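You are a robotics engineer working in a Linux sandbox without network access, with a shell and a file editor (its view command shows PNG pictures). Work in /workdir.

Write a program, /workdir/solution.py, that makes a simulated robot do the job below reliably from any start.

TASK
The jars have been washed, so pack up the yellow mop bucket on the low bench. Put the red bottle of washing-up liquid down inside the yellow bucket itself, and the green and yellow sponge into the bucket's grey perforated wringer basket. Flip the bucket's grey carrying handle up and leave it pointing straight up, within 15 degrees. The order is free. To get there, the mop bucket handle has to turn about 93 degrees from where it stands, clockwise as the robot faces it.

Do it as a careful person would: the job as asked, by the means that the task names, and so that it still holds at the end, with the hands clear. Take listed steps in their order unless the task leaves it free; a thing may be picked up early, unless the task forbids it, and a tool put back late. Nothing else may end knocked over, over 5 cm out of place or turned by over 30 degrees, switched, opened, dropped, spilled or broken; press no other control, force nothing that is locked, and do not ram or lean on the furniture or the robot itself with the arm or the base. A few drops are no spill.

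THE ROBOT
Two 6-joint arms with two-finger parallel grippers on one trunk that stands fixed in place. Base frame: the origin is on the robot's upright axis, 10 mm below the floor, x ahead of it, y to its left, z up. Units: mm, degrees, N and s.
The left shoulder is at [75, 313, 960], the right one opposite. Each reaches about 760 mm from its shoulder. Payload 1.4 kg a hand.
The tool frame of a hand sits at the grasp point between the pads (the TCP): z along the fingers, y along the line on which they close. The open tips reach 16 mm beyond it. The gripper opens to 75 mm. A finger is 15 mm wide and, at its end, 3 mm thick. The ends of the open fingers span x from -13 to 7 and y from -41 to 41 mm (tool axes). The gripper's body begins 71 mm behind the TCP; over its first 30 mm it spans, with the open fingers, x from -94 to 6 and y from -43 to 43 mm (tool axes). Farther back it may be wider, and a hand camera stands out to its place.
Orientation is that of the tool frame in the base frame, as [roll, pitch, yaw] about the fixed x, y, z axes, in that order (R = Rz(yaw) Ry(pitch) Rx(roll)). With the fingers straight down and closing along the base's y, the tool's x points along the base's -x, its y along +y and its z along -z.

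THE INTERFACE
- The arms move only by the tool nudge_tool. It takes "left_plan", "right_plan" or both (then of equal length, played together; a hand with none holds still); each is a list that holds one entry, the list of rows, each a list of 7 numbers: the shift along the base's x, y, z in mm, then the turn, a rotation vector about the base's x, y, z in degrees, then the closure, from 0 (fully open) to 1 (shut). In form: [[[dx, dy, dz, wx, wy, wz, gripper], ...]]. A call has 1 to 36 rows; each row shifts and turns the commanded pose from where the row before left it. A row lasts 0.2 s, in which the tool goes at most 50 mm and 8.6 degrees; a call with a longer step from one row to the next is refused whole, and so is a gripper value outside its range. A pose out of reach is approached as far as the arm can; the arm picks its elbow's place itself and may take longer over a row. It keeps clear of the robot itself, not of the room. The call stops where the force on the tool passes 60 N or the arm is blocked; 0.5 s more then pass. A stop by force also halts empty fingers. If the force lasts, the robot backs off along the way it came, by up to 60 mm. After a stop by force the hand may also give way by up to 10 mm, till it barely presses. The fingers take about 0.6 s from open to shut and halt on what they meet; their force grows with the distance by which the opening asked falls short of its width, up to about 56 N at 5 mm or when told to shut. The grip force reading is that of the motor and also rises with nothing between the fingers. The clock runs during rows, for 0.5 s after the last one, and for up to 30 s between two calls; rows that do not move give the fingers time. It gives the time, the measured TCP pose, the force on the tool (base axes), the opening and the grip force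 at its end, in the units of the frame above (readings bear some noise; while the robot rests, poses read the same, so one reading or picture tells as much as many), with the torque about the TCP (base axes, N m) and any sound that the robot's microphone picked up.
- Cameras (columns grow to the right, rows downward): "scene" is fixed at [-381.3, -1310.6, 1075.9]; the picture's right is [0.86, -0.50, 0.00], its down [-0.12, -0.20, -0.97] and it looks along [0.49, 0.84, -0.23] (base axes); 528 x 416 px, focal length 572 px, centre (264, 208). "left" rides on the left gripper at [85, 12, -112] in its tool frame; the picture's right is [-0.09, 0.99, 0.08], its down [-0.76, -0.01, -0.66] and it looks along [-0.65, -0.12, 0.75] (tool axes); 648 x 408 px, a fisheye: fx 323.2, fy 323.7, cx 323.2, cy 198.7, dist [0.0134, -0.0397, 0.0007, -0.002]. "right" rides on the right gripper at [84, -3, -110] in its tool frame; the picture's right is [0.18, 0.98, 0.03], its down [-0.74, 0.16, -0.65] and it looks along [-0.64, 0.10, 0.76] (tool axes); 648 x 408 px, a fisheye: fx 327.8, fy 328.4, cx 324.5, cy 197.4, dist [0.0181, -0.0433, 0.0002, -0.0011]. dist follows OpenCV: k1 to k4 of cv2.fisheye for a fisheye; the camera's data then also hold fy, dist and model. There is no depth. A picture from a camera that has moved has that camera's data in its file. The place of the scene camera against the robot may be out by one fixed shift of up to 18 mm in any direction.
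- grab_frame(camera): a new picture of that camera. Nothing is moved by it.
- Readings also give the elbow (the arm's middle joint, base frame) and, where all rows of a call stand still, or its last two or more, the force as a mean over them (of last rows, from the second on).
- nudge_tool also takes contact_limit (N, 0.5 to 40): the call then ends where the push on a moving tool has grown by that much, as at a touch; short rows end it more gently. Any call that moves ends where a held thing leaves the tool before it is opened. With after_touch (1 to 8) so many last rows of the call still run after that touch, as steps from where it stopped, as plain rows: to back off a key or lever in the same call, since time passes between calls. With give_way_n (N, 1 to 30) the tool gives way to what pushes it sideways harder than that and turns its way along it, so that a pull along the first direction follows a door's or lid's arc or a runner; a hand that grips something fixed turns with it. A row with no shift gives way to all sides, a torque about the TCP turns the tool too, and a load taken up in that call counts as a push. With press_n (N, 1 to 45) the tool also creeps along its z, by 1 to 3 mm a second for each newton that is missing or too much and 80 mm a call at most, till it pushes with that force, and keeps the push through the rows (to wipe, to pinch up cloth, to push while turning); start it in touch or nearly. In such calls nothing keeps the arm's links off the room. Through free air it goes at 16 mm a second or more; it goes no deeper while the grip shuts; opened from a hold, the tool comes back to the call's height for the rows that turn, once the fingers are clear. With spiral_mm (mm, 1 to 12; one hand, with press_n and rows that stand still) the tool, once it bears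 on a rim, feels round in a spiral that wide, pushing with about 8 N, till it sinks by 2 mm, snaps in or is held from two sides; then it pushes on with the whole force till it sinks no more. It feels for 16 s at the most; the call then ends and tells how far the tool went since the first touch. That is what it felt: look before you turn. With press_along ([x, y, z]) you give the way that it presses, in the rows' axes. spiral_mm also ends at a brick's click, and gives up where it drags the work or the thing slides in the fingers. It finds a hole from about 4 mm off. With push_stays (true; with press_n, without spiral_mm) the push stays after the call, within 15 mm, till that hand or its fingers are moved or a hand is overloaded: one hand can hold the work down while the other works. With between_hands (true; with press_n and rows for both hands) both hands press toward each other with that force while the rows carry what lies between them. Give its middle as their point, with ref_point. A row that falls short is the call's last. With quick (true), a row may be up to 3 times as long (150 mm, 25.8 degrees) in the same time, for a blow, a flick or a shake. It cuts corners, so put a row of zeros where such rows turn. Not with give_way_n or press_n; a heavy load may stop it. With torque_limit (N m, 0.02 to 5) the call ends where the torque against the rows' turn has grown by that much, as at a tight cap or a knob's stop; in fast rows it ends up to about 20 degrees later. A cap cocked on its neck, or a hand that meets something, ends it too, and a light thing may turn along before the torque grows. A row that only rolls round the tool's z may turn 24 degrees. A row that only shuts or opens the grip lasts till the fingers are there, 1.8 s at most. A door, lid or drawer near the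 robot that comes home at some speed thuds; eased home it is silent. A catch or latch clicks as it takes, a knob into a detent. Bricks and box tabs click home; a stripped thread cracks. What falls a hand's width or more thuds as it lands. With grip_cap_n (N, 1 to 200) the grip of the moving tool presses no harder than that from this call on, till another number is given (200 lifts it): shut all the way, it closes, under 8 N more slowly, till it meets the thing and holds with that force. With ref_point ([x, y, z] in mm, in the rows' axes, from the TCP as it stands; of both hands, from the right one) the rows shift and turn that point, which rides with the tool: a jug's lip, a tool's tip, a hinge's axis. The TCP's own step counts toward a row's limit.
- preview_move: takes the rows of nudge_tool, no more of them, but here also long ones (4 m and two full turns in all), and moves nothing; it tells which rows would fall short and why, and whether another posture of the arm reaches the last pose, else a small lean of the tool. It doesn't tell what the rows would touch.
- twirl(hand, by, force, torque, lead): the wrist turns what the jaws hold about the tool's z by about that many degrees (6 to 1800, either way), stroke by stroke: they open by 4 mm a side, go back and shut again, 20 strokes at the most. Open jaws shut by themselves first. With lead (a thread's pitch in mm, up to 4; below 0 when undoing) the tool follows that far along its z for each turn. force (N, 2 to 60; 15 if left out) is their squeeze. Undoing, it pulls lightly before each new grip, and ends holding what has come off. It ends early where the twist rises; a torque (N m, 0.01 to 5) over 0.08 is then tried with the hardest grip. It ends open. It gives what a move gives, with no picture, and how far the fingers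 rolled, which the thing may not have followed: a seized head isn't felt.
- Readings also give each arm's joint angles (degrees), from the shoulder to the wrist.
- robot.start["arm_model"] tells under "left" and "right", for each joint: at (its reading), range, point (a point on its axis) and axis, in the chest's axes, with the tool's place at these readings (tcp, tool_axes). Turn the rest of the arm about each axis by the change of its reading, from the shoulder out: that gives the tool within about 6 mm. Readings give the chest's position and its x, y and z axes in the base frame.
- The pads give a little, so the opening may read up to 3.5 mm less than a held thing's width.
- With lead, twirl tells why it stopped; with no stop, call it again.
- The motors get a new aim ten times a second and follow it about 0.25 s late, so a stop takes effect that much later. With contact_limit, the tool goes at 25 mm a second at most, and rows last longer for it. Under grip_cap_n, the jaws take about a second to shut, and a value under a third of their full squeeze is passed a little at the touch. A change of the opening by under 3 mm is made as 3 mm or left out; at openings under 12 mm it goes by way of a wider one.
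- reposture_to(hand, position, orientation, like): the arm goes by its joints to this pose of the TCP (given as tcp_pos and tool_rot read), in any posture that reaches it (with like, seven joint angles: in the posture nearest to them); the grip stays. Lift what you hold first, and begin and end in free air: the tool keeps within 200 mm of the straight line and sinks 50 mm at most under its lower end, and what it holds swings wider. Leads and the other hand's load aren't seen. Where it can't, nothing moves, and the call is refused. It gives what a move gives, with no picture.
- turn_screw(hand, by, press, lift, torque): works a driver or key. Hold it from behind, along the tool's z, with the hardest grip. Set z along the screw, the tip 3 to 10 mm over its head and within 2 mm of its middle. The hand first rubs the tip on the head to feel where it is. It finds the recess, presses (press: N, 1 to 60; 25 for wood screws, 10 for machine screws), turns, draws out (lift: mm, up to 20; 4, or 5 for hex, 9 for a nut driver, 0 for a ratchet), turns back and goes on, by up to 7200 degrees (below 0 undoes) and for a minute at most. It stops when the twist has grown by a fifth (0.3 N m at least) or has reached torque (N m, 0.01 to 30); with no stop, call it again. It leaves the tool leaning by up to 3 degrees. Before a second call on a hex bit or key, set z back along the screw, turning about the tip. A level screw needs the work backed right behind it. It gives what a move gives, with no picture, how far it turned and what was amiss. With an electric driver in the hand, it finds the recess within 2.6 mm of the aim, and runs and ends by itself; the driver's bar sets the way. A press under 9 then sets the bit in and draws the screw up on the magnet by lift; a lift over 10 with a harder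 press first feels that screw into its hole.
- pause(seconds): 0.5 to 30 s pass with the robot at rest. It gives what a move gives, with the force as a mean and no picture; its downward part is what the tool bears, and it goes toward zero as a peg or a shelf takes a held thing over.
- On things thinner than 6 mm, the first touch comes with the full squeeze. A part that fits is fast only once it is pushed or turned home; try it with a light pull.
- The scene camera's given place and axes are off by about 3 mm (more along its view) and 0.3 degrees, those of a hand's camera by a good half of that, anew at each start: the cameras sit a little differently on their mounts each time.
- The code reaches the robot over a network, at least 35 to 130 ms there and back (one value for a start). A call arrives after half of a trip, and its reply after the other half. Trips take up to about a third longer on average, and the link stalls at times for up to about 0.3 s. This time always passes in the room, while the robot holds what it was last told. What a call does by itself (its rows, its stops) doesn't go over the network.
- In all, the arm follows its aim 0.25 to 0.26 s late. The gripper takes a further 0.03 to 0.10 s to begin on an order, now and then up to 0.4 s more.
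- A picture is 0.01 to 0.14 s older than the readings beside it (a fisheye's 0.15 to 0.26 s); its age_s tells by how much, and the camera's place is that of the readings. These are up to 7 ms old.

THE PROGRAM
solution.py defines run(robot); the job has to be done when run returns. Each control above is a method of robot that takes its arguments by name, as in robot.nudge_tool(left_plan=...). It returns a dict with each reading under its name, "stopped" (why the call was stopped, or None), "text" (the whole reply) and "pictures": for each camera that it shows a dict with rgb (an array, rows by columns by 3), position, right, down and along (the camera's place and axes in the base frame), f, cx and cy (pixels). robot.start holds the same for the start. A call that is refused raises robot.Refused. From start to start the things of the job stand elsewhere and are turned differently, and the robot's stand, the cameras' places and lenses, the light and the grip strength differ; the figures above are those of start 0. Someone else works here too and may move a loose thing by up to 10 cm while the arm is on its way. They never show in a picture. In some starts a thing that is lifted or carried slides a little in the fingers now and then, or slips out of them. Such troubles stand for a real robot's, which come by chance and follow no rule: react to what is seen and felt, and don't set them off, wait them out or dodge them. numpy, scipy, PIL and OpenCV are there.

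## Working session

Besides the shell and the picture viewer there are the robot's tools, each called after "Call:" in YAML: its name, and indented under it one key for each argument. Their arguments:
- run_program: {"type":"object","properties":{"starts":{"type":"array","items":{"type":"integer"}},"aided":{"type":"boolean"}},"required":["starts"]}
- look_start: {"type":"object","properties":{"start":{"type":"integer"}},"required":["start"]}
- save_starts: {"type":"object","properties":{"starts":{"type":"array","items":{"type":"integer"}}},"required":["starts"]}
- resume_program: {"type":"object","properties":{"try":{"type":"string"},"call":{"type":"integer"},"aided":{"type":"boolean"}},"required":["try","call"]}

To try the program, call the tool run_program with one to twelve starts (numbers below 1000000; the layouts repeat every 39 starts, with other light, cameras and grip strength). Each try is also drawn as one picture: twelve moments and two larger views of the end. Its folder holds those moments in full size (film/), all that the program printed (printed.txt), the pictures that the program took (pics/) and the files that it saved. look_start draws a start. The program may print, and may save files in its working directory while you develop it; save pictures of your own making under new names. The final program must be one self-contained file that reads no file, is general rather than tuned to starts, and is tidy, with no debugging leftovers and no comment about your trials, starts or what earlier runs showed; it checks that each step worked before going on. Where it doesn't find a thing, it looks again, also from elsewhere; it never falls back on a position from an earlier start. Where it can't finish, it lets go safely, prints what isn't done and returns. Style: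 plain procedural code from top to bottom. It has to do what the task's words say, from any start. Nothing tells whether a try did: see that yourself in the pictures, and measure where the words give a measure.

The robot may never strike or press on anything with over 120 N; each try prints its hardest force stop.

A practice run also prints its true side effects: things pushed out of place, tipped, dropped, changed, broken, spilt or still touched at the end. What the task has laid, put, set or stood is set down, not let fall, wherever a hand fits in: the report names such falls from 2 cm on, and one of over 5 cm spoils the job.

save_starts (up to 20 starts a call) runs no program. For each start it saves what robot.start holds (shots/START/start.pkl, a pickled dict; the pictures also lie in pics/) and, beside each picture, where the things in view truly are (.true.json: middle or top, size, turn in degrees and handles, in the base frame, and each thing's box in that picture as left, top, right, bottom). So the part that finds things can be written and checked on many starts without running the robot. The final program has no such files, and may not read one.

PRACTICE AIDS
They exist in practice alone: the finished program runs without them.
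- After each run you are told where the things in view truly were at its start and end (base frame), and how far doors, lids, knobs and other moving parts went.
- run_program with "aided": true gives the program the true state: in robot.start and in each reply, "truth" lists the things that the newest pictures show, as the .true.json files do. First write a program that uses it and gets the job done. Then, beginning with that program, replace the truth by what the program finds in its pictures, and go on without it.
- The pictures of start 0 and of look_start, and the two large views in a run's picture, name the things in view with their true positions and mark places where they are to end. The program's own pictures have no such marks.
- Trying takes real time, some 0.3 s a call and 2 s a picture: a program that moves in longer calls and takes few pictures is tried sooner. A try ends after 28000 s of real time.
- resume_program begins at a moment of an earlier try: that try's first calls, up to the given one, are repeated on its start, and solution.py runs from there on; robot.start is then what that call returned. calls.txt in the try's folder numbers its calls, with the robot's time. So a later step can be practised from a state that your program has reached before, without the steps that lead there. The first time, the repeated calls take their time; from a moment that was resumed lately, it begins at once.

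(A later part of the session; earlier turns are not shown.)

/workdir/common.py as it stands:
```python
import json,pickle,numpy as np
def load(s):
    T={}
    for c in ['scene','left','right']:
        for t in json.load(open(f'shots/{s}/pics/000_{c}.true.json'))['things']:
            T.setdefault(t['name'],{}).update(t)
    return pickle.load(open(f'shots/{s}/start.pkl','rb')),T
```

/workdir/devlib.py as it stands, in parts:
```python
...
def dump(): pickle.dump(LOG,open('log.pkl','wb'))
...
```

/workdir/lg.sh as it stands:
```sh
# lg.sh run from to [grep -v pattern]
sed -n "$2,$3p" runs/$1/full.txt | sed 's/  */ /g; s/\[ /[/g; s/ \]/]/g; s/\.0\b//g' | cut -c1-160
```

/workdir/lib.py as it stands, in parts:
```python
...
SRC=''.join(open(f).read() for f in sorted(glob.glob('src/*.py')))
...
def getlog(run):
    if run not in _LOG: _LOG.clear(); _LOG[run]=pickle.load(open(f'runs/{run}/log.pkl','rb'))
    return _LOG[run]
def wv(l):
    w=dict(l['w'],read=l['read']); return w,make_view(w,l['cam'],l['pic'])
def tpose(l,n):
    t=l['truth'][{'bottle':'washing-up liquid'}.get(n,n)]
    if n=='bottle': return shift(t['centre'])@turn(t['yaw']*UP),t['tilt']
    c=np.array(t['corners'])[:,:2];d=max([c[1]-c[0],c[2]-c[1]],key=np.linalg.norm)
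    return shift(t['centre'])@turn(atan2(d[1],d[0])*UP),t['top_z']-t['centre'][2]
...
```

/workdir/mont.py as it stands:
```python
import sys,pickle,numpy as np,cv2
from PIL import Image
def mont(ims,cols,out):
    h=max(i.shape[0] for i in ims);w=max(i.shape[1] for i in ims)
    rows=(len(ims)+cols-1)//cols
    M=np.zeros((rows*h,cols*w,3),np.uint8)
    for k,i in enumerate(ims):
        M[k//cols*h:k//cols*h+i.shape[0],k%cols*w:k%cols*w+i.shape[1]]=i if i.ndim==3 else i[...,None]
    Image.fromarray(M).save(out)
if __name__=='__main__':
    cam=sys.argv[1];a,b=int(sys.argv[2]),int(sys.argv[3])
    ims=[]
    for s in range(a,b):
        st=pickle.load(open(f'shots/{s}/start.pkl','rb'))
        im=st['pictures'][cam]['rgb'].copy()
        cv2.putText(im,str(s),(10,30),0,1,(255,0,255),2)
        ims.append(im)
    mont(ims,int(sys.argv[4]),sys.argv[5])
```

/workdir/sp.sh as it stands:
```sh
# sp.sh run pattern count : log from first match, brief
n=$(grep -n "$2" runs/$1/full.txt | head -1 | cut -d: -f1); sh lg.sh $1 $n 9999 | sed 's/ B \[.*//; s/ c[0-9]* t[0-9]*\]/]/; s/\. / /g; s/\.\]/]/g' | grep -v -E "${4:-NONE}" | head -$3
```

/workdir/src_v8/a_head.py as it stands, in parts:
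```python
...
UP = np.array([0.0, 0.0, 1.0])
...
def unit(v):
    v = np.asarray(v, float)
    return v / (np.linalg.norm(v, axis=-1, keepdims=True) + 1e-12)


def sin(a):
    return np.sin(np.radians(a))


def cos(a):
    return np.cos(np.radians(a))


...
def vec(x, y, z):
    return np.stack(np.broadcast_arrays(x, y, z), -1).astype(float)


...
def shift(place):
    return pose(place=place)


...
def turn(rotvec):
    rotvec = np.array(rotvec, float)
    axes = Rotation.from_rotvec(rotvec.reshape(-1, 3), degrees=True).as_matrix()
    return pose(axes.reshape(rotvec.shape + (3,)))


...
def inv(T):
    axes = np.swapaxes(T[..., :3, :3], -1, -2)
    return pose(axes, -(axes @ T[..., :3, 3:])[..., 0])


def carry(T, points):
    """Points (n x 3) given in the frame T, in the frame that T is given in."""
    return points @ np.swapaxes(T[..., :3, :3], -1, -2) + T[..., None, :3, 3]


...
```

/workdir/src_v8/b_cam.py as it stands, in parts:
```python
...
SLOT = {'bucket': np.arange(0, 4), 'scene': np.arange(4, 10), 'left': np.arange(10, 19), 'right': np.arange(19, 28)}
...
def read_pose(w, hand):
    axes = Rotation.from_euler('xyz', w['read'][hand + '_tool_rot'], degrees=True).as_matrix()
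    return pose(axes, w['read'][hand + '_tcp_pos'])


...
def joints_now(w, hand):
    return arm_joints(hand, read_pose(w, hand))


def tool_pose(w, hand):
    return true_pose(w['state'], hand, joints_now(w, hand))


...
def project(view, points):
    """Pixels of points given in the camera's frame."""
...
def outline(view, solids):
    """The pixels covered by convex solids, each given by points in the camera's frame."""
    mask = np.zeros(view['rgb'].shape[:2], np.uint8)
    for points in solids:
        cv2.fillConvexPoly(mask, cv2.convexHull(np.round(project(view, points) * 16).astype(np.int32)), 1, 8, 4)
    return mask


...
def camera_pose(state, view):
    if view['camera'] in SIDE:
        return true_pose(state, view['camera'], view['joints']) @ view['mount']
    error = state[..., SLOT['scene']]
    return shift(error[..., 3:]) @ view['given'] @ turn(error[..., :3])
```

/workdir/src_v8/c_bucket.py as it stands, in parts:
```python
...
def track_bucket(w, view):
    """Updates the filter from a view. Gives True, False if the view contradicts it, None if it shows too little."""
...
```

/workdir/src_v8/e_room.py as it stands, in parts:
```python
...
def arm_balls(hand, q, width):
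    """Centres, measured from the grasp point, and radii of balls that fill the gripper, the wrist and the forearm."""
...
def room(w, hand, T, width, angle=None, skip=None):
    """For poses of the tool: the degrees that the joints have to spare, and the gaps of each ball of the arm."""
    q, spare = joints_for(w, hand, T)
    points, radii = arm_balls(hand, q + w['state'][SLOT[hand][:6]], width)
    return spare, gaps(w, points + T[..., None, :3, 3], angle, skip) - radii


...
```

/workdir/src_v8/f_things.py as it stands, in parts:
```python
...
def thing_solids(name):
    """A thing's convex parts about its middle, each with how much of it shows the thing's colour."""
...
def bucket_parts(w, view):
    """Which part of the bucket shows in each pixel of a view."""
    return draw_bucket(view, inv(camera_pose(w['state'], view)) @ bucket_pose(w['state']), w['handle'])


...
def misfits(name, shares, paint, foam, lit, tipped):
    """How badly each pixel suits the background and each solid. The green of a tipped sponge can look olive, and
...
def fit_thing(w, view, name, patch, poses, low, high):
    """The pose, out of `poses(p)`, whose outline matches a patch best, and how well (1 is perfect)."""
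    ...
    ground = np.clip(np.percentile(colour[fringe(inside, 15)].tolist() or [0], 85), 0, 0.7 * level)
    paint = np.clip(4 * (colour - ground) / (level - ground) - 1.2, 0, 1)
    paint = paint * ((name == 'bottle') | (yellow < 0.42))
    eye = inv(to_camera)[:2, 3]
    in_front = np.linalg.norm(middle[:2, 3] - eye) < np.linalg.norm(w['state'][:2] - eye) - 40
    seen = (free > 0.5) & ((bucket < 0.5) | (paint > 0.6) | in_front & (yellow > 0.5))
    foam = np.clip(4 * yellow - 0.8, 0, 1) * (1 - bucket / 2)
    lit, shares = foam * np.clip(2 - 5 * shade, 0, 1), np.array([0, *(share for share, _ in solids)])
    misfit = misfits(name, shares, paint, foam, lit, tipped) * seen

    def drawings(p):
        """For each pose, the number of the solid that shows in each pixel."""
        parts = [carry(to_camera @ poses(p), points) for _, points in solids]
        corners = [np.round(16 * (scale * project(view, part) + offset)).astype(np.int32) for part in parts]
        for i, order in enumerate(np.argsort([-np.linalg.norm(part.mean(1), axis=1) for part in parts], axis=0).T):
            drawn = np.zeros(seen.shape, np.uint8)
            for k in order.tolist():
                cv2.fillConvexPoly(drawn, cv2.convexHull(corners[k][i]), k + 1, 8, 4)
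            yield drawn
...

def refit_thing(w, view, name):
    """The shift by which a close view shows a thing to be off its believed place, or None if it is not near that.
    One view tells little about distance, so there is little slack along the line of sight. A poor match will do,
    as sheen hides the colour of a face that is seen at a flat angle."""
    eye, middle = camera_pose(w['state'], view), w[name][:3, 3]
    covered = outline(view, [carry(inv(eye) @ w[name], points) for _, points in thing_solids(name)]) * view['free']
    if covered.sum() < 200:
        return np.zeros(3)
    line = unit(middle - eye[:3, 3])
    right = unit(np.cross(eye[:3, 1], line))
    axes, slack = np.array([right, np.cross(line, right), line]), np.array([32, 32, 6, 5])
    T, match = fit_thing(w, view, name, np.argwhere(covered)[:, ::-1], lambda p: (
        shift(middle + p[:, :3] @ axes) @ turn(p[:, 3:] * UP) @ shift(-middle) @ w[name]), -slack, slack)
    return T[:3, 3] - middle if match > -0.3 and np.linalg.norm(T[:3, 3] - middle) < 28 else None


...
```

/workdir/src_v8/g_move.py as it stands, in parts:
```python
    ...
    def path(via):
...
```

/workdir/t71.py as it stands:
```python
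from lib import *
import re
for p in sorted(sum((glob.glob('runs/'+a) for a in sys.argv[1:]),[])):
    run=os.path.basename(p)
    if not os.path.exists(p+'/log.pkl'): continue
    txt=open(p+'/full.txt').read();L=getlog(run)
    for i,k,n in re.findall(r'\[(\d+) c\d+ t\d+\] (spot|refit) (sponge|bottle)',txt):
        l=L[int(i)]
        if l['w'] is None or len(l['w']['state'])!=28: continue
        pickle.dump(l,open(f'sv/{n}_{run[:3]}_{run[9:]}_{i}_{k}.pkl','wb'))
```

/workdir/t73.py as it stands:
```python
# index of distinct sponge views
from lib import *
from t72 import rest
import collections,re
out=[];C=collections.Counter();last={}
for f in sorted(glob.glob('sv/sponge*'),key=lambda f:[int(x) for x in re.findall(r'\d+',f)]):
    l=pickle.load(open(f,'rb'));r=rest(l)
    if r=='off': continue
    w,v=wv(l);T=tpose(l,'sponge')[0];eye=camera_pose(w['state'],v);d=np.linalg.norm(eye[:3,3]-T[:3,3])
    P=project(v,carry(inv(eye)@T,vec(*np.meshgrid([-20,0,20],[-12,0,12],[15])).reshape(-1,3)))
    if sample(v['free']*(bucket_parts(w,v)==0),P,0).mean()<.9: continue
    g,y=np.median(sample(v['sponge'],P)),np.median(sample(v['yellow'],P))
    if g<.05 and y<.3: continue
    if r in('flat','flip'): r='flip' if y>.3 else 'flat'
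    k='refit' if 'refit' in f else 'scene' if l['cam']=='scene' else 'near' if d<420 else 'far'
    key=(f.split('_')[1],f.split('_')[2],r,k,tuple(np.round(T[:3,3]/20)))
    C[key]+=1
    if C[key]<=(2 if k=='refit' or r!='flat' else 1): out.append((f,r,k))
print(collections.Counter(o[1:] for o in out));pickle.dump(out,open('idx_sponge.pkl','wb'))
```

```bash
cd /workdir && cat src/e_room.py; sed -n '/^def arm_shape/,/^def arm_joints/p' src/a_head.py; grep -h "out of reach, app" runs/0[3-5]*/full.txt | sed 's/.*(row [0-9]*: //; s/; short.*//' | sort | uniq -c; grep -l "out of reach, app" runs/0[3-5]*/full.txt | cut -c6-19 | tr '\n' ' '
```

```text
# ---------------------------------------------------------------- room to move

def box_gap(*beyond):
    """The signed distance to a box, from how far a point lies beyond it along each axis."""
    beyond = np.array(np.broadcast_arrays(*beyond))
    return np.sqrt((np.maximum(beyond, 0) ** 2).sum(0)) + np.minimum(beyond.max(0), 0)


def ellipse_gap(x, y, a, b):
    k = np.hypot(x / a, y / b) + 1e-9
    return k * (k - 1) / (np.hypot(x / a ** 2, y / b ** 2) + 1e-11)


def bucket_gap(points):
    """The distance from points in the bucket's frame to the bucket with its basket."""
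    x, y, z = np.moveaxis(points, -1, 0)
    wall = ellipse_gap(x, y, *WALL_TOP[:2]) + 0.075 * np.maximum(WALL_TOP[2] - z, 0)
    r = np.hypot(x - BASKET_X, y)
    up_basket = np.clip(0.31 * (r - 63) + 0.95 * (z - 156), 0, 139)
    from_clips = np.minimum(abs(x - BASKET_X), abs(y) + 99 * (x < 0))
    return np.min([box_gap(abs(wall) - 2, z - 270), box_gap(abs(wall - 4) - 6, abs(z - 262) - 8),
                   np.hypot(r - 63 - 0.31 * up_basket, z - 156 - 0.95 * up_basket) - 2,
                   box_gap(r - 63, abs(z - 155) - 2), box_gap(abs(r - 108) - 4, abs(z - 287) - 4),
                   box_gap(abs(r - 118) - 13, from_clips - 25, abs(z - 276) - 14),
                   box_gap(abs(abs(x) - 190) - 12, abs(y) - 16, abs(z - 250) - 20)], axis=0)


def handle_gap(points):
    """The distance from points in the handle's frame to the handle."""
    x, y, z = np.moveaxis(points, -1, 0)
    return box_gap(abs(ellipse_gap(x, y, *HANDLE[:2])) - HANDLE_BAR[0], y - 8, abs(z) - HANDLE_BAR[1])


def hand_balls(width):
    """The gripper as balls (x, y, z, radius) in the tool's frame. The first 12 are its fingertips."""
    tip = [(4, 2, 13, 2), (-6, 2, 14, 2), (4, 3, 2, 3), (-13, 3, 1, 3), (3, 5, -10, 4), (-19, 4, -11, 4)]
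    finger = [(1, 7, -24, 6), (-28, 5, -26, 5), (0, 10, -39, 8), (-42, 6, -42, 6), (-2, 12, -57, 10),
              (-25, 12, -58, 10), (-48, 11, -58, 10), (-68, 9, -58, 8), (-88, 6, -62, 6)]
    fingers = (np.array(tip + finger)[:, None] + [0, width / 2, 0, 0]) * [[1, 1, 1, 1], [1, -1, 1, 1]]
    body = [(x, y, -81, 12) for x in (-6, -27, -48, -69) for y in (-36, -12, 12, 36) if abs(y) > 12 or x in (-6, -69)]
    motor = [(-44, 0, z, 32) for z in (-112, -142, -172)]
    camera = [(x, 0, -128 + x / 12, 7) for x in (0, 20, 40, 60)] + [(88, 0, -118, 22)]
    return np.vstack([fingers.reshape(-1, 4), body, motor, camera])


def arm_balls(hand, q, width):
    """Centres, measured from the grasp point, and radii of balls that fill the gripper, the wrist and the forearm."""
    tool, (elbow, pitch, yaw, motor) = arm_shape(hand, q)
    balls = hand_balls(width)
    links = [motor, (yaw + pitch) / 2] + [pitch + s * (elbow - pitch) for s in (0, 0.15, 0.3, 0.5, 0.7)]
    centres = np.concatenate([carry(tool, balls[:, :3]), np.stack(links, -2)], -2)
    return centres - tool[..., None, :3, 3], np.r_[balls[:, 3], [38] * len(links)]


def thing_balls(name):
    """Centres and radii of balls that fill a thing, about its middle."""
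    if name == 'sponge':
        return vec(*np.meshgrid([-40, -14, 14, 40], [-25, 0, 25], [-10, 10])).reshape(-1, 3), np.full(24, 5)
    body = vec(*np.meshgrid([-14, 14], [0], [-92, -65, -38, -10, 18])).reshape(-1, 3)
    return np.vstack([body, vec(0, 0, [50, 75, 100])]), np.r_[[25] * 10, 25, 17, 15]


def gaps(w, points, angle=None, skip=None):
    """How far points are from the bucket, from its handle, from the bench, and from all else but the thing `skip`:
    the robot's trunk and shoulders, the screens that hang over the back of the bench, the jar and the bottle."""
    local = carry(inv(bucket_pose(w['state'])), points)
    (x, y, z), height = np.moveaxis(points, -1, 0), local[..., 2]
    others = [box_gap(x - 175, abs(y) - 420, abs(z - 835) - 38) - 15, np.hypot(x, y) - 75,
              box_gap(np.hypot(x - ARM_BASE['left'][0], abs(y) - ARM_BASE['left'][1]) - 55, abs(z - 935) - 65),
              box_gap(590 - np.hypot(x, y), 750 - height)]
    if w['jar'] is not None:
        beside = np.hypot(x - w['jar'][0], y - w['jar'][1]) - np.interp(height, *JAR)
        others.append(box_gap(beside, height - JAR[0][-1]))
    if w['bottle'] is not None and skip != 'bottle':
        x, y, z = np.moveaxis(carry(inv(w['bottle']), points), -1, 0)
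        others.append(box_gap(np.hypot(x, y) - np.interp(z, [20, 80], [38, 15]), abs(z) - 113))
    on_handle = carry(inv(handle_frame(w['handle'] if angle is None else angle)), local)
    return np.array([bucket_gap(local), handle_gap(on_handle), height - 3, np.min(others, axis=0)])


def room(w, hand, T, width, angle=None, skip=None):
    """For poses of the tool: the degrees that the joints have to spare, and the gaps of each ball of the arm."""
    q, spare = joints_for(w, hand, T)
    points, radii = arm_balls(hand, q + w['state'][SLOT[hand][:6]], width)
    return spare, gaps(w, points + T[..., None, :3, 3], angle, skip) - radii


def lack(value, wanted):
    return np.maximum(0, wanted - value)


def optimise(cost, low, high, rounds=60, size=120):
    """Differential evolution within bounds. `cost` takes all candidates at once."""
    random = np.random.default_rng(0)
    crowd = random.uniform(low, high, (8 * size, len(low)))
    costs = cost(crowd)
    crowd, costs = crowd[np.argsort(costs)[:size]], np.sort(costs)[:size]
    for _ in range(rounds):
        leaders = crowd[random.choice(np.argsort(costs)[:size // 6], size)]
        step = leaders - crowd + random.permutation(crowd) - random.permutation(crowd)
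        step *= random.uniform(0.3, 0.9, (size, 1)) * (random.random(crowd.shape) < 0.9)
        trial = np.clip(crowd + step, low, high)
        trial_costs = cost(trial)
        better = trial_costs < costs
        crowd[better], costs[better] = trial[better], trial_costs[better]
    return crowd[costs.argmin()], costs.min()
def arm_shape(hand, q):
    """The tool's pose, and the elbow, the wrist's two joints and its motor."""
    out, across = vec(cos(q[..., 0]), sin(q[..., 0]), 0), vec(-sin(q[..., 0]), cos(q[..., 0]), 0)
    shoulder, elbow, pitch, yaw, roll = (q[..., i:i + 1] for i in range(1, 6))
    upper, fore, link, x0 = (sin(a) * out + cos(a) * UP for a in (
        shoulder, shoulder + elbow - ELBOW_BEND, shoulder + elbow + pitch, shoulder + elbow + pitch + 90))
    at_elbow = ARM_BASE[hand] + SHOULDER * out + UPPER_ARM * upper
    at_pitch = at_elbow + FOREARM * fore
    at_yaw = at_pitch + WRIST * link
    z = sin(yaw) * link + cos(yaw) * across
    x = cos(roll) * x0 + sin(roll) * np.cross(z, x0)
    tool = pose(np.stack([x, np.cross(z, x), z], -1), at_yaw + TOOL_Z * z + TOOL_X * x)
    return tool, (at_elbow, at_pitch, at_yaw, at_yaw - 58 * x0)


def arm_joints(hand, T):
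      1 joint 2 at its end (1 is at the shoulder)
     39 the arm would meet the robot's body
039_start128/f 041_start128/f 042_start49/fu 054_start7826/ 
```

```bash
cd /workdir && sh sp.sh 054_start7833 "refit sponge" 44 "wipe|push" | cut -c1-112
```

```text
[42] refit sponge None 0.81 was [-5.4 -2.6 1.1] dyaw -1 tilt 0/16
Mishap: the sponge is no longer where it was
[44] spot sponge right [-4.4 -3.6 1.1] dyaw -1 tilt 0/16 0.37
[44] plan sponge right [0 1.4] q [5 108 96 -76 94 4] held [-13 0 18]
[45] refit sponge None 0.88 was [-4.4 -3.6 1.1] dyaw -1 tilt 0/16
Mishap: the sponge is no longer where it was
[47] spot sponge right [-2.8 -2.6 1.1] dyaw -1 tilt 0/16 0.32
[47] plan sponge right [0 2.2] q [5 107 96 -75 93 1] held [-16 -1 19]
[48] refit sponge None 0.87 was [-2.8 -2.6 1.1] dyaw -1 tilt 0/16
Mishap: the sponge is no longer where it was
[50] spot sponge right [-2.3 -3.9 1] dyaw -1 tilt 0/16 0.27
[50] plan sponge right [0 4.1] q [5 105 94 -67 93 3] held [-10 -0 13]
[50] plan sponge right [0 0] q [6 108 96 -76 97 5] held [-17 1 22]
drawn [1 -30 0] [-2.3 -78.9 -0.4] 271
[58] spot sponge right [-8.1 -0.9 -0.1] dyaw -2 tilt 0/16 0.49
[58] plan sponge right [0 0] q [7 109 95 -75 97 6] held [-13 1 19]
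[59] refit sponge [-13.1 -7.3 -22.7] 0.7 was [-8.1 -0.9 -0.1] dyaw -2 tilt 0/16
[59] mv pick_up r lag [-1.2 0.2 -1.8] w 74.9 0
[60] refit sponge [6.1 -2.7 -0.5] 0.38 was [-21.3 -8.2 -22.8] dyaw -2 tilt 0/16
[60] mv pick_up r lag [-2 -0.2 -0.5] w 74.9 0
[60] mv take_hold r lag [-9.8 -0.4 7.2] w 74.9 0.1
Mishap: stopped in row 3 (right hand): the force on the tool passed its limit at 67 N (the readings are from aft
[62] spot sponge right [-10.1 -2 -0.1] dyaw -1 tilt 0/16 0.49
[62] plan sponge right [0 0] q [8 109 96 -76 100 4] held [-17 1 22]
[63] refit sponge [-12.8 -0.8 -21.8] 0.67 was [-10.1 -2 -0.1] dyaw -1 tilt 0/16
[63] mv pick_up r lag [-0.1 -0.2 -0.8] w 74.9 0
[64] refit sponge [5.7 -5 -1.1] 0.32 was [-22.9 -2.8 -21.9] dyaw -1 tilt 0/16
[64] mv pick_up r lag [-2.1 1.2 -1.9] w 74.9 0.1
[64] mv take_hold r lag [-8.1 1.3 7.6] w 74.5 0
Mishap: stopped in row 3 (right hand): the force on the tool passed its limit at 62 N (the readings are from aft
[66] spot sponge right [-8.8 -1.8 -0.1] dyaw -1 tilt 0/16 0.53
[66] plan sponge right [0 0] q [6 109 95 -75 93 1] held [-17 1 22]
[68] refit sponge [-12.2 -4 -21] 0.71 was [-8.8 -1.8 -0.1] dyaw -1 tilt 0/16
[68] mv pick_up r lag [-0.9 0.5 -1.5] w 74.9 0
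[69] refit sponge [8 -1.5 5.3] 0.37 was [-21 -5.8 -21.2] dyaw -1 tilt 0/16
[69] mv pick_up r lag [-0.3 0.8 -0.4] w 74.9 0.2
[69] mv take_hold r lag [-8.9 1.3 7.2] w 74.5 0
Mishap: stopped in row 3 (right hand): the force on the tool passed its limit at 68 N (the readings are from aft
[71] spot sponge right [-3 -4.9 -0.9] dyaw -1 tilt 0/16 0.52
[71] plan sponge right [0 0] q [5 111 92 -75 90 -1] held [-17 0 23]
[72] refit sponge [-7.8 -9.9 -13.7] 0.5 was [-3 -4.9 -0.9] dyaw -1 tilt 0/16
[72] mv pick_up r lag [0.2 0.2 -1] w 74.9 0.2
[73] refit sponge [1.8 -2.9 0.8] 0.48 was [-10.8 -14.8 -14.6] dyaw -1 tilt 0/16
[73] mv pick_up r lag [-2.4 -0.5 -2.4] w 74.9 0
```

```bash
cd /workdir && export OMP_NUM_THREADS=1 OPENBLAS_NUM_THREADS=1; cat > t81.py <<'E'
# first refit shift vs wrist pitch
from lib import *
import re
R=[]
for p in sorted(sum((glob.glob('runs/'+a) for a in('02[23]_*','036_*','04[38]_*','05[014]_*')),[])):
    run=os.path.basename(p);txt=open(p+'/full.txt').read();m=re.search(r'\[(\d+) c\d+ t\d+\] refit sponge \[([^\]]*)\] \S+ was \[([^\]]*)\]',txt)
    if not m: continue
    l=getlog(run)[int(m.group(1))];w,v=wv(l);d,e=(np.array(m.group(k).split(),float) for k in(2,3));T=tool_pose(w,l['cam'])
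    R.append((round(v['joints'][3]),round(d@T[:3,0]),round((d+e)@T[:3,0]),run[9:],round(w['state'][SLOT[l['cam']][3]],1)))
R.sort();print([(a,b,c,d,float(e)) for a,b,c,d,e in R if a<0])
A=np.array([r[:3] for r in R if r[0]>=0]);print(len(A),A.mean(0),A.std(0),abs(A).max(0))
L=getlog('054_start7833')
for i in(7,8,9,29,31,42,58,len(L)-12): print(i,L[i]['tag'],L[i]['w']['state'][SLOT['right']].round(1))
E
python t81.py; sh sp.sh 054_start7827 "plan bottle" 30 "wipe|push" | cut -c1-120 | head -24
```

```text
[(-85, 25, 31, '7833', 9.9), (-84, 3, 17, '2061', 10.5), (-82, 9, 12, '33', 9.2), (-80, 5, 7, '2043', 1.7), (-73, 2, 4, '15', 1.7), (-72, 4, 6, '2062', 0.0), (-65, 2, -3, '3921', -2.9), (-64, 5, 4, '3938', 1.8), (-62, 3, 2, '31', 0.6), (-57, 10, 5, '21', -2.5), (-56, 5, 3, '38', 1.3), (-54, 4, 4, '24', -0.3), (-54, 5, 5, '20', -0.1), (-54, 10, 2, '87', -1.1), (-53, 3, 0, '2052', -0.5), (-50, 3, 0, '2059', 0.7), (-50, 5, 3, '28', 0.6), (-46, 3, 1, '2055', -1.1), (-44, 2, 1, '2056', 0.8), (-43, 3, 3, '30', -2.1), (-42, 5, 4, '2058', -2.7), (-42, 6, 1, '3908', -2.1), (-42, 6, 1, '86', -2.2), (-26, 4, 8, '3929', 0.3), (-23, 0, -5, '2045', 0.2), (-23, 2, 4, '17', -0.0), (-21, 3, 4, '26', 1.4), (-19, 2, 4, '107', 0.3), (-17, 6, 6, '82', -2.2), (-14, 4, -1, '14', -4.2), (-13, 2, -2, '7827', -1.0), (-12, 3, 6, '3936', 0.3), (-10, -2, 5, '114', 0.1), (-10, 0, 0, '80', 1.4), (-8, 1, 1, '27', -1.4), (-8, 2, 3, '79', 0.1), (-8, 2, 6, '85', -0.8), (-6, 2, 5, '23', -1.1), (-6, 4, 6, '2051', -0.9), (-5, 2, 5, '23', -1.1), (-3, -9, -6, '35', 3.2), (-2, -8, -1, '2063', 2.9)]
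27 [12.56  1.11  1.11] [7.28 5.09 7.66] [30 11 17]
7 c14 survey/inspect [-0.9  4.  -5.9  8.7  0.1  0.   0.7 -1.7 -1.4]
8 c16 survey/calibrate [-0.9  3.9 -5.9  9.4 -0.1 -0.   0.5 -1.1 -0.8]
9 c19 survey/calibrate [-0.3  4.2 -6.8 10.6 -0.1  0.9 -0.5 -2.6 -0.8]
29 c73 find_thing/inspect [ 0.2  4.5 -6.8 10.9 -0.2  1.  -0.5 -3.2 -1.1]
31 c76 find_thing/inspect [ 0.3  4.7 -7.3 10.6  0.1  1.8  0.1 -5.4 -0.2]
42 c106 pack/pick_up [ 0.5  4.3 -7.3 10.8 -0.6  0.8 -0.2 -5.3  1.5]
58 c146 find_thing/inspect [ 0.4  4.3 -7.3 10.5 -0.1  0.6 -0.9 -5.9  1.8]
113 c303 check_bucket/bucket_stays [ 0.3  3.7 -5.4 10.3  0.1  1.   2.  -5.8 -1.3]
[11] plan bottle left [0 0] q [6 71 110 -36 85 -6] held [48 -0 72]
[12] refit bottle [0.3 -2 1.4] 0.97 was [-0.1 5.3 2.6] dyaw -4 tilt 0/0
[12] mv pick_up l lag [-1.6 0.6 0.7] w 74.9 0
[13] refit bottle [0.7 0.7 0.2] 0.97 was [0.2 3.3 4.1] dyaw -4 tilt 0/0
[13] mv pick_up l lag [-0.8 -0.2 1.9] w 74.9 0.1
[13] mv take_hold l lag [-0.6 -0.9 -1.4] w 74.9 0
[14] grip take_hold l lag [-1.3 -1 -2] w 29.7 55
Mishap: stopped in row 11 (left hand): the held thing left the tool; the commanded pose is now the measured one
[16] spot bottle left [-2.5 8.9 5.2] dyaw 1 tilt 90/90 0.92
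[17] spot bottle left [-0.7 8 5] dyaw 0 tilt 90/90 0.95
[17] standup left 3101 [88 35 -95 -10] 637
Mishap: the bottle lies out of reach
[19] spot bottle left [-0.8 6 5] dyaw 1 tilt 90/90 0.9
[19] standup left 3213 [87 27 -95 9] 636
Mishap: the bottle lies out of reach
[21] spot bottle left [-1.5 6.4 5.1] dyaw -0 tilt 90/90 0.91
[21] standup left 3289 [88 30 -95 14] 636
Mishap: the bottle lies out of reach
[23] spot bottle left [-0.2 5.8 5.1] dyaw -0 tilt 90/90 0.95
[23] standup left 3019 [88 27 -95 -19] 637
Mishap: the bottle lies out of reach
[25] spot bottle left [-0.1 6.2 5.1] dyaw 0 tilt 90/90 0.9
[25] standup left 3013 [89 27 -95 -17] 637
Mishap: the bottle lies out of reach
```

```bash
cd /workdir && export OMP_NUM_THREADS=1 OPENBLAS_NUM_THREADS=1; cat > t82.py <<'E'
from lib import *
L=getlog(sys.argv[1]);ims=[]
for i in eval(sys.argv[2]):
    w,v=wv(L[i]);im=(255*(v['rgb']/255.)**.5).astype(np.uint8);T=tpose(L[i],'sponge')[0];eye=camera_pose(w['state'],v)
    for _,p in thing_solids('sponge'): cv2.polylines(im,[cv2.convexHull(np.round(project(v,carry(inv(eye)@T,p))).astype(np.int32))],True,(0,255,255),1)
    c,_=cv2.findContours((bucket_parts(w,v)>0).astype(np.uint8),0,1);cv2.drawContours(im,c,-1,(255,0,0),1)
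    cv2.putText(im,f"{i} {v['joints'].round()}",(5,400),0,.6,(255,0,255),2);ims.append(im);print(i,track_bucket(w,v))
mont(ims,2,'v/a.png')
E
python t82.py 054_start7833 '[42,58,59,60]'; sed -n '/^def track_bucket/,/^def search_bucket/p' src/c_bucket.py
```

```text
42 None
58 True
59 None
60 None
def track_bucket(w, view):
    """Updates the filter from a view. Gives True, False if the view contradicts it, None if it shows too little."""
    drift = np.zeros(len(w['state']))
    drift[SLOT['bucket']], drift[SLOT[view['camera']]] = (0.7, 0.7, 0, 0.15), DRIFT[view['camera']]
    tight, loose = (fit_bucket(view, w['state'], w['cov'] + np.diag(slack * drift) ** 2, w['handle'], reaches)
                    for slack, reaches in ((1, REACHES[3:]), (5, REACHES)))
    fit = loose if loose['hits'] > 1.15 * tight['hits'] + 3 else tight
    if fit['hits'] >= 25 and fit['share'] > 0.5 and fit['surprise'] < 30:
        w['state'], w['cov'] = fit['state'], fit['cov']
        return True
    return None if tight['expected'] < 45 else False
```

View /workdir/v/a.png

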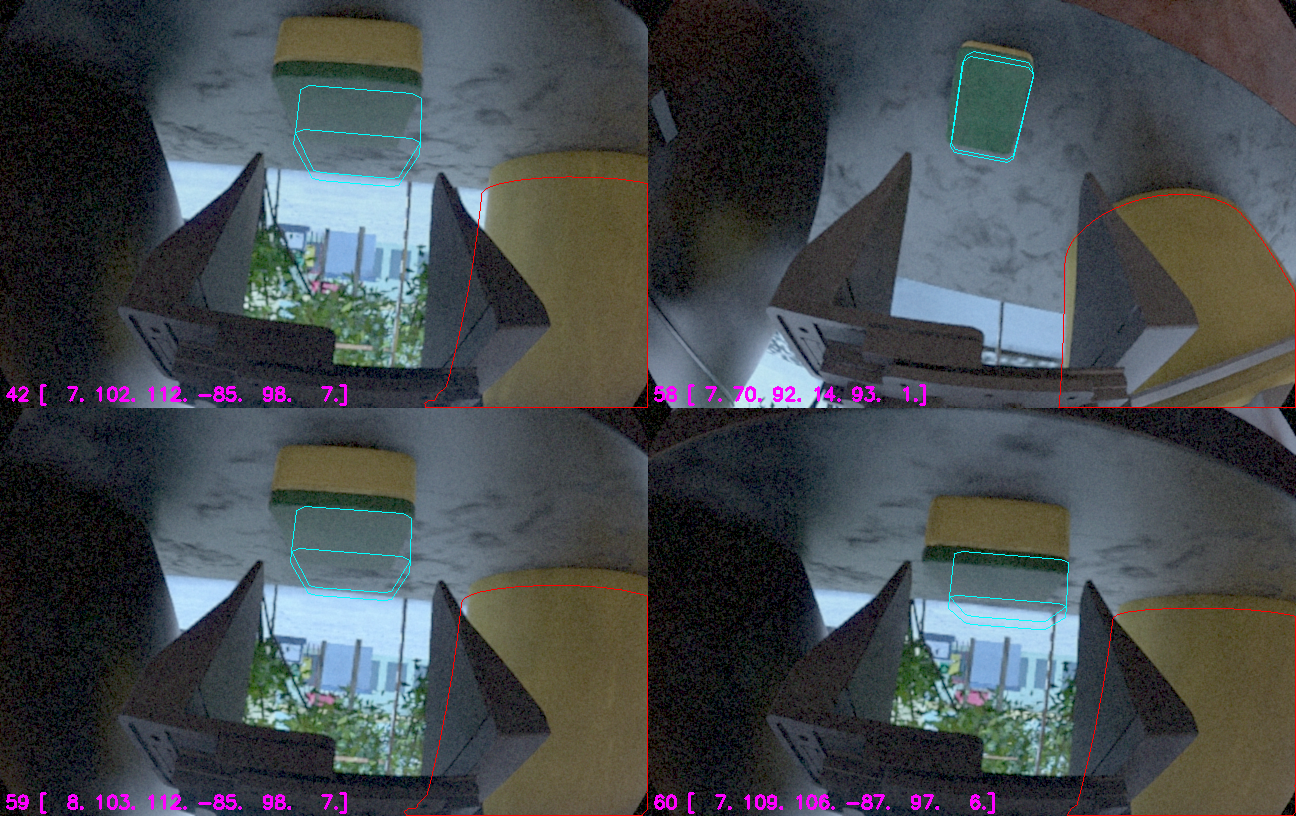

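```bash
cd /workdir && export OMP_NUM_THREADS=1 OPENBLAS_NUM_THREADS=1; python t71.py '051_*' '054_*'; python t73.py >/dev/null; cat > t83.py <<'E'
# free 3-D refit of the sponge against its true place; compare with the model's TCP offset
from lib import *
from multiprocessing import Pool
D=[d for d in pickle.load(open('idx_sponge.pkl','rb')) if d[2]=='refit' and d[1]=='flat']
def one(j):
    l=pickle.load(open(D[j][0],'rb'));w,v=wv(l);h=l['cam'];T=tpose(l,'sponge')[0];eye=camera_pose(w['state'],v)
    for it in range(2):
        S=T if it==0 else P
        cov=outline(v,[carry(inv(eye)@S,p) for _,p in thing_solids('sponge')])*v['free']
        P,m=fit_thing(w,v,'sponge',np.argwhere(cov)[:,::-1],lambda p:shift(S[:3,3]+p[:,:3])@turn(p[:,3:]*UP)@shift(-S[:3,3])@S,[-35,-35,-35,-5],[35,35,35,5])
    off=(tool_pose(w,h)-read_pose(w,h))[:3,3];line=unit(T[:3,3]-eye[:3,3]);out=vec(cos(v['joints'][0]),sin(v['joints'][0]),0);B=np.array([out,np.cross(UP,out),UP])
    return D[j][0][10:-10],v['joints'],w['state'][SLOT[h]],B@off,B@(T-P)[:3,3],m,(T-P)[:3,3]@line,(w['sponge']-P)[:3,3]@line
R=Pool(2).map(one,range(len(D)));pickle.dump(R,open('free.pkl','wb'))
R=[r for r in R if r[5]>.85]
for lo,hi in((-90,-60),(-60,-30),(-30,0),(0,40)):
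    S=[r for r in R if lo<=r[1][3]<hi];o,e=np.array([r[3] for r in S]),np.array([r[4] for r in S])
    print(lo,len(S),'resid',e.mean(0).round(1),e.std(0).round(1),'true off sd',(o+e).std(0).round(1),'slope',[round(float(np.polyfit(o[:,k],e[:,k],1)[0]),2) for k in range(3)],'along',np.round([np.mean([r[7] for r in S]),np.std([r[7] for r in S])],1))
seen=set()
for r in R:
    k=r[0].split('_')[1]
    if r[1][3]<-60 and k not in seen: seen.add(k);print(r[0],r[2][1:4].round(1),'model',r[3].round(),'true',(r[3]+r[4]).round(),round(r[5],2))
E
python t83.py
```

```text
multiprocessing.pool.RemoteTraceback: 
"""
Traceback (most recent call last):
  File "/workdir/t83.py", line 11, in one
    off=(tool_pose(w,h)-read_pose(w,h))[:3,3];line=unit(T[:3,3]-eye[:3,3]);out=vec(cos(v['joints'][0]),sin(v['joints'][0]),0);B=np.array([out,np.cross(UP,out),UP])
         ~~~~~~~~~^^^^^
  File "<string>", line 192, in tool_pose
  File "<string>", line 188, in joints_now
  File "<string>", line 169, in read_pose
KeyError: 'scene_tool_rot'
"""

The above exception was the direct cause of the following exception:

Traceback (most recent call last):
  File "/workdir/t83.py", line 13, in <module>
    R=Pool(2).map(one,range(len(D)));pickle.dump(R,open('free.pkl','wb'))
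KeyError: 'scene_tool_rot'
```

```bash
cd /workdir && export OMP_NUM_THREADS=1 OPENBLAS_NUM_THREADS=1; sed -i "s/if d\[2\]=='refit' and d\[1\]=='flat'\]/if d[2]=='refit' and d[1]=='flat' and pickle.load(open(d[0],'rb'))['cam']!='scene']/" t83.py; python t83.py 2>&1 | tail -16 | cut -c1-200
```

```text
-90 11 resid [10.7 -1.2  0.4] [9.2 5.8 4.5] true off sd [4.6 4.7 9.8] slope [-1.33, -1.26, -0.3] along [5.7 6.6]
-60 32 resid [ 3.1 -2.6 -2.1] [2.5 5.9 2.2] true off sd [2.4 4.3 2.8] slope [-0.57, -1.29, -0.18] along [2.7 3.3]
-30 48 resid [ 2.9 -1.2 -4.7] [3.9 4.3 2.9] true off sd [2.9 4.  4.2] slope [-0.77, -0.71, -0.23] along [1.5 2.4]
0 50 resid [ 0.5  3.5 -3.4] [7.8 6.7 2.9] true off sd [2.2 5.3 3.1] slope [-1.03, -0.83, -0.45] along [1.6 3.2]
022_15_11 [ 0.2 -0.2  1.7] model [-8.  0. -2.] true [ 1. -5. -6.] 0.97
023_31_28 [-0.3 -0.4  0.6] model [ 1. -2. -0.] true [ 8. -6. -3.] 0.93
023_33_38 [ 4.3 -6.5  9.2] model [-18.   3. -34.] true [ 14.   4. -22.] 0.98
043_2043_12 [ 0.5 -0.7  1.7] model [-3.  2. -5.] true [ 8. -6. -5.] 0.91
048_2061_60 [ 3.6 -6.8  8.3] model [ -7.   2. -28.] true [ 13.   1. -23.] 0.98
051_3921_42 [ 0.2  0.2 -2.9] model [ 4. -6.  6.] true [5. 0. 4.] 0.98
```

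```bash
cd /workdir && export OMP_NUM_THREADS=1 OPENBLAS_NUM_THREADS=1; python - <<'E'
from lib import *
for run in('054_start7826','039_start128','041_start128','042_start49'):
    C=pickle.load(open(f'runs/{run}/calls.pkl','rb'));L=getlog(run)
    I=[i for i,c in enumerate(C) if "robot's body" in c[2].get('text','')]
    if not I: continue
    i=I[0];h=list(C[i][1])[0][:-5];l=[l for l in L if int(l['tag'].split()[0][1:])<=i][-1];w=dict(l['w'],read=C[i][2],jar=None,bottle=None)
    g=room(w,h,tool_pose(w,h),75)[1][3];w0=dict(w,state=np.r_[w['state'][:4],np.zeros(24)]);g0=room(w0,h,tool_pose(w0,h),75)[1][3]
    P,r=arm_balls(h,joints_now(w,h),75);k=np.argsort(g0)[:3]
    print(run,h,joints_now(w,h).round(),'gap',g.min().round(),g.argmin(),'by readings',g0[k].round(),k,len(g0),(P[k[0]]+read_pose(w,h)[:3,3]).round())
E
grep "push\|plan sponge" runs/054_start7826/full.txt | head -24 | tail -9 | cut -c1-90
cat > t84.py <<'E'
# variants of the sponge refit: error along / across the line of sight
from lib import *
from multiprocessing import Pool
D=[d for d in pickle.load(open('idx_sponge.pkl','rb')) if d[2]=='refit' and '050_3910' not in d[0]]
def variant(*subs):
    s=SRC
    for a,b in subs: assert a in s,a;s=s.replace(a,b)
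    g={};exec(s,g);return g
wide=("np.array([32, 32, 6, 5])","np.array([45, 45, 30, 5])");ret=("return T[:3, 3] - middle if match > -0.3 and np.linalg.norm(T[:3, 3] - middle) < 28 else None","return np.r_[axes @ (T[:3, 3] - middle), match]")
def sheen(k): return ("    misfit = misfits(name, shares, paint, foam, lit, tipped) * seen\n",f"    misfit = misfits(name, shares, paint, foam, lit, tipped) * seen\n    if name=='sponge' and not tipped: misfit[2] = misfit[2] * ({k})\n")
G=[variant(ret),variant(ret,wide),variant(ret,wide,sheen('0.3')),variant(ret,wide,sheen('0.1 + 0.5 * foam'))]
def one(j):
    l=pickle.load(open(D[j][0],'rb'));out=[]
    if l['cam']=='scene': return None
    for tint in((1,1,1),(1.04,.94,1.04)):
        w,v=wv(dict(l,pic=dict(l['pic'],rgb=np.clip(l['pic']['rgb']*np.array(tint),0,255).astype(np.uint8))));track_bucket(w,v);out.append([g['refit_thing'](w,v,'sponge') for g in G])
    return D[j][0],np.array(out)
R=[r for r in Pool(2).map(one,range(len(D))) if r]
A=np.array([r[1] for r in R if int(r[0].split('_')[2])%39!=33])
for t in(0,1):
    for k in range(len(G)): print(t,k,'along',np.percentile(A[:,t,k,2],[0,5,50,95,100]).round(),'across sd',A[:,t,k,:2].std(0).round(1),'match',np.percentile(A[:,t,k,3],[0,5]))
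for r in R:
    if r[0][10:-10] in('054_7833_42','054_7833_45','023_33_38','048_2061_60'): print(r[0][10:-10],r[1][0,1:].round(1).tolist())
E
python t84.py
```

```text
054_start7826 left [-35.  33. 144.  13.  69. -96.] gap -21.0 49 by readings [-13.  -1.   3.] [49 48 33] 57 [180.  87. 774.]
039_start128 left [ 75. -18. 148.  30. 102.  -4.] gap 6.0 49 by readings [ 4. 29. 30.] [49 13  9] 57 [ 99. 372. 941.]
041_start128 left [ 42.  21. 119.  68.  81. -31.] gap -7.0 0 by readings [-9. -6.  0.] [0 4 2] 57 [143. 428. 867.]
[16 c35 t121] push right [drag] 19 [41. -0.  1. 32.]
[16 c35 t121] push left [186.   0. 120.] 422 [ 14.   63.4 -18.    1.9   0. ]
[16 c35 t121] push right [186.   0. 120.] 1129 [  6.5  61.1 115.    6.6   0.4]
[17 c38 t165] push left [drag] 14 [-23.  -0.  11.  18.]
[51 c139 t256] push left [drag] 13 [-26.   1.  -5.  41.]
[51 c139 t256] push right [drag] 9 [-20.   0.  -0.  45.]
[51 c139 t256] push left [-156.   77.  120.] 9 [-44.7  61.8 -85.2  15.5   0.1]
[51 c139 t256] push right [-156.   77.  120.] 232 [-36.6  58.9 -20.9  15.7   0.1]
[52 c142 t272] push right [drag] 9 [-19.   0.  -0.  45.]
0 0 along [-6. -6. -2.  2.  5.] across sd [2.5 2.5] match [0.89 0.94]
0 1 along [-15.  -9.  -2.   2.   5.] across sd [2.6 2.5] match [0.89 0.94]
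0 2 along [-30. -11.  -4.   1.   3.] across sd [2.6 2.5] match [0.91 0.95]
0 3 along [-29. -13.  -5.   0.   2.] across sd [2.6 2.7] match [0.89 0.95]
1 0 along [-6. -6.  0.  6.  6.] across sd [2.9 2.8] match [-0.09  0.39]
1 1 along [-14.  -7.   1.  30.  30.] across sd [2.8 3.6] match [0.07 0.42]
1 2 along [-30.  -8.  -2.   3.  16.] across sd [2.7 2.6] match [0.66 0.8 ]
1 3 along [-26. -10.  -4.   1.   4.] across sd [2.7 2.5] match [0.87 0.92]
023_33_38 [[-3.2, -8.8, -15.6, 1.0], [-3.1, -8.7, -16.1, 1.0], [-3.0, -8.5, -18.1, 1.0]]
048_2061_60 [[-0.6, 0.1, -2.1, 1.0], [-0.6, 0.3, -4.1, 1.0], [-0.4, 0.5, -7.9, 1.0]]
```

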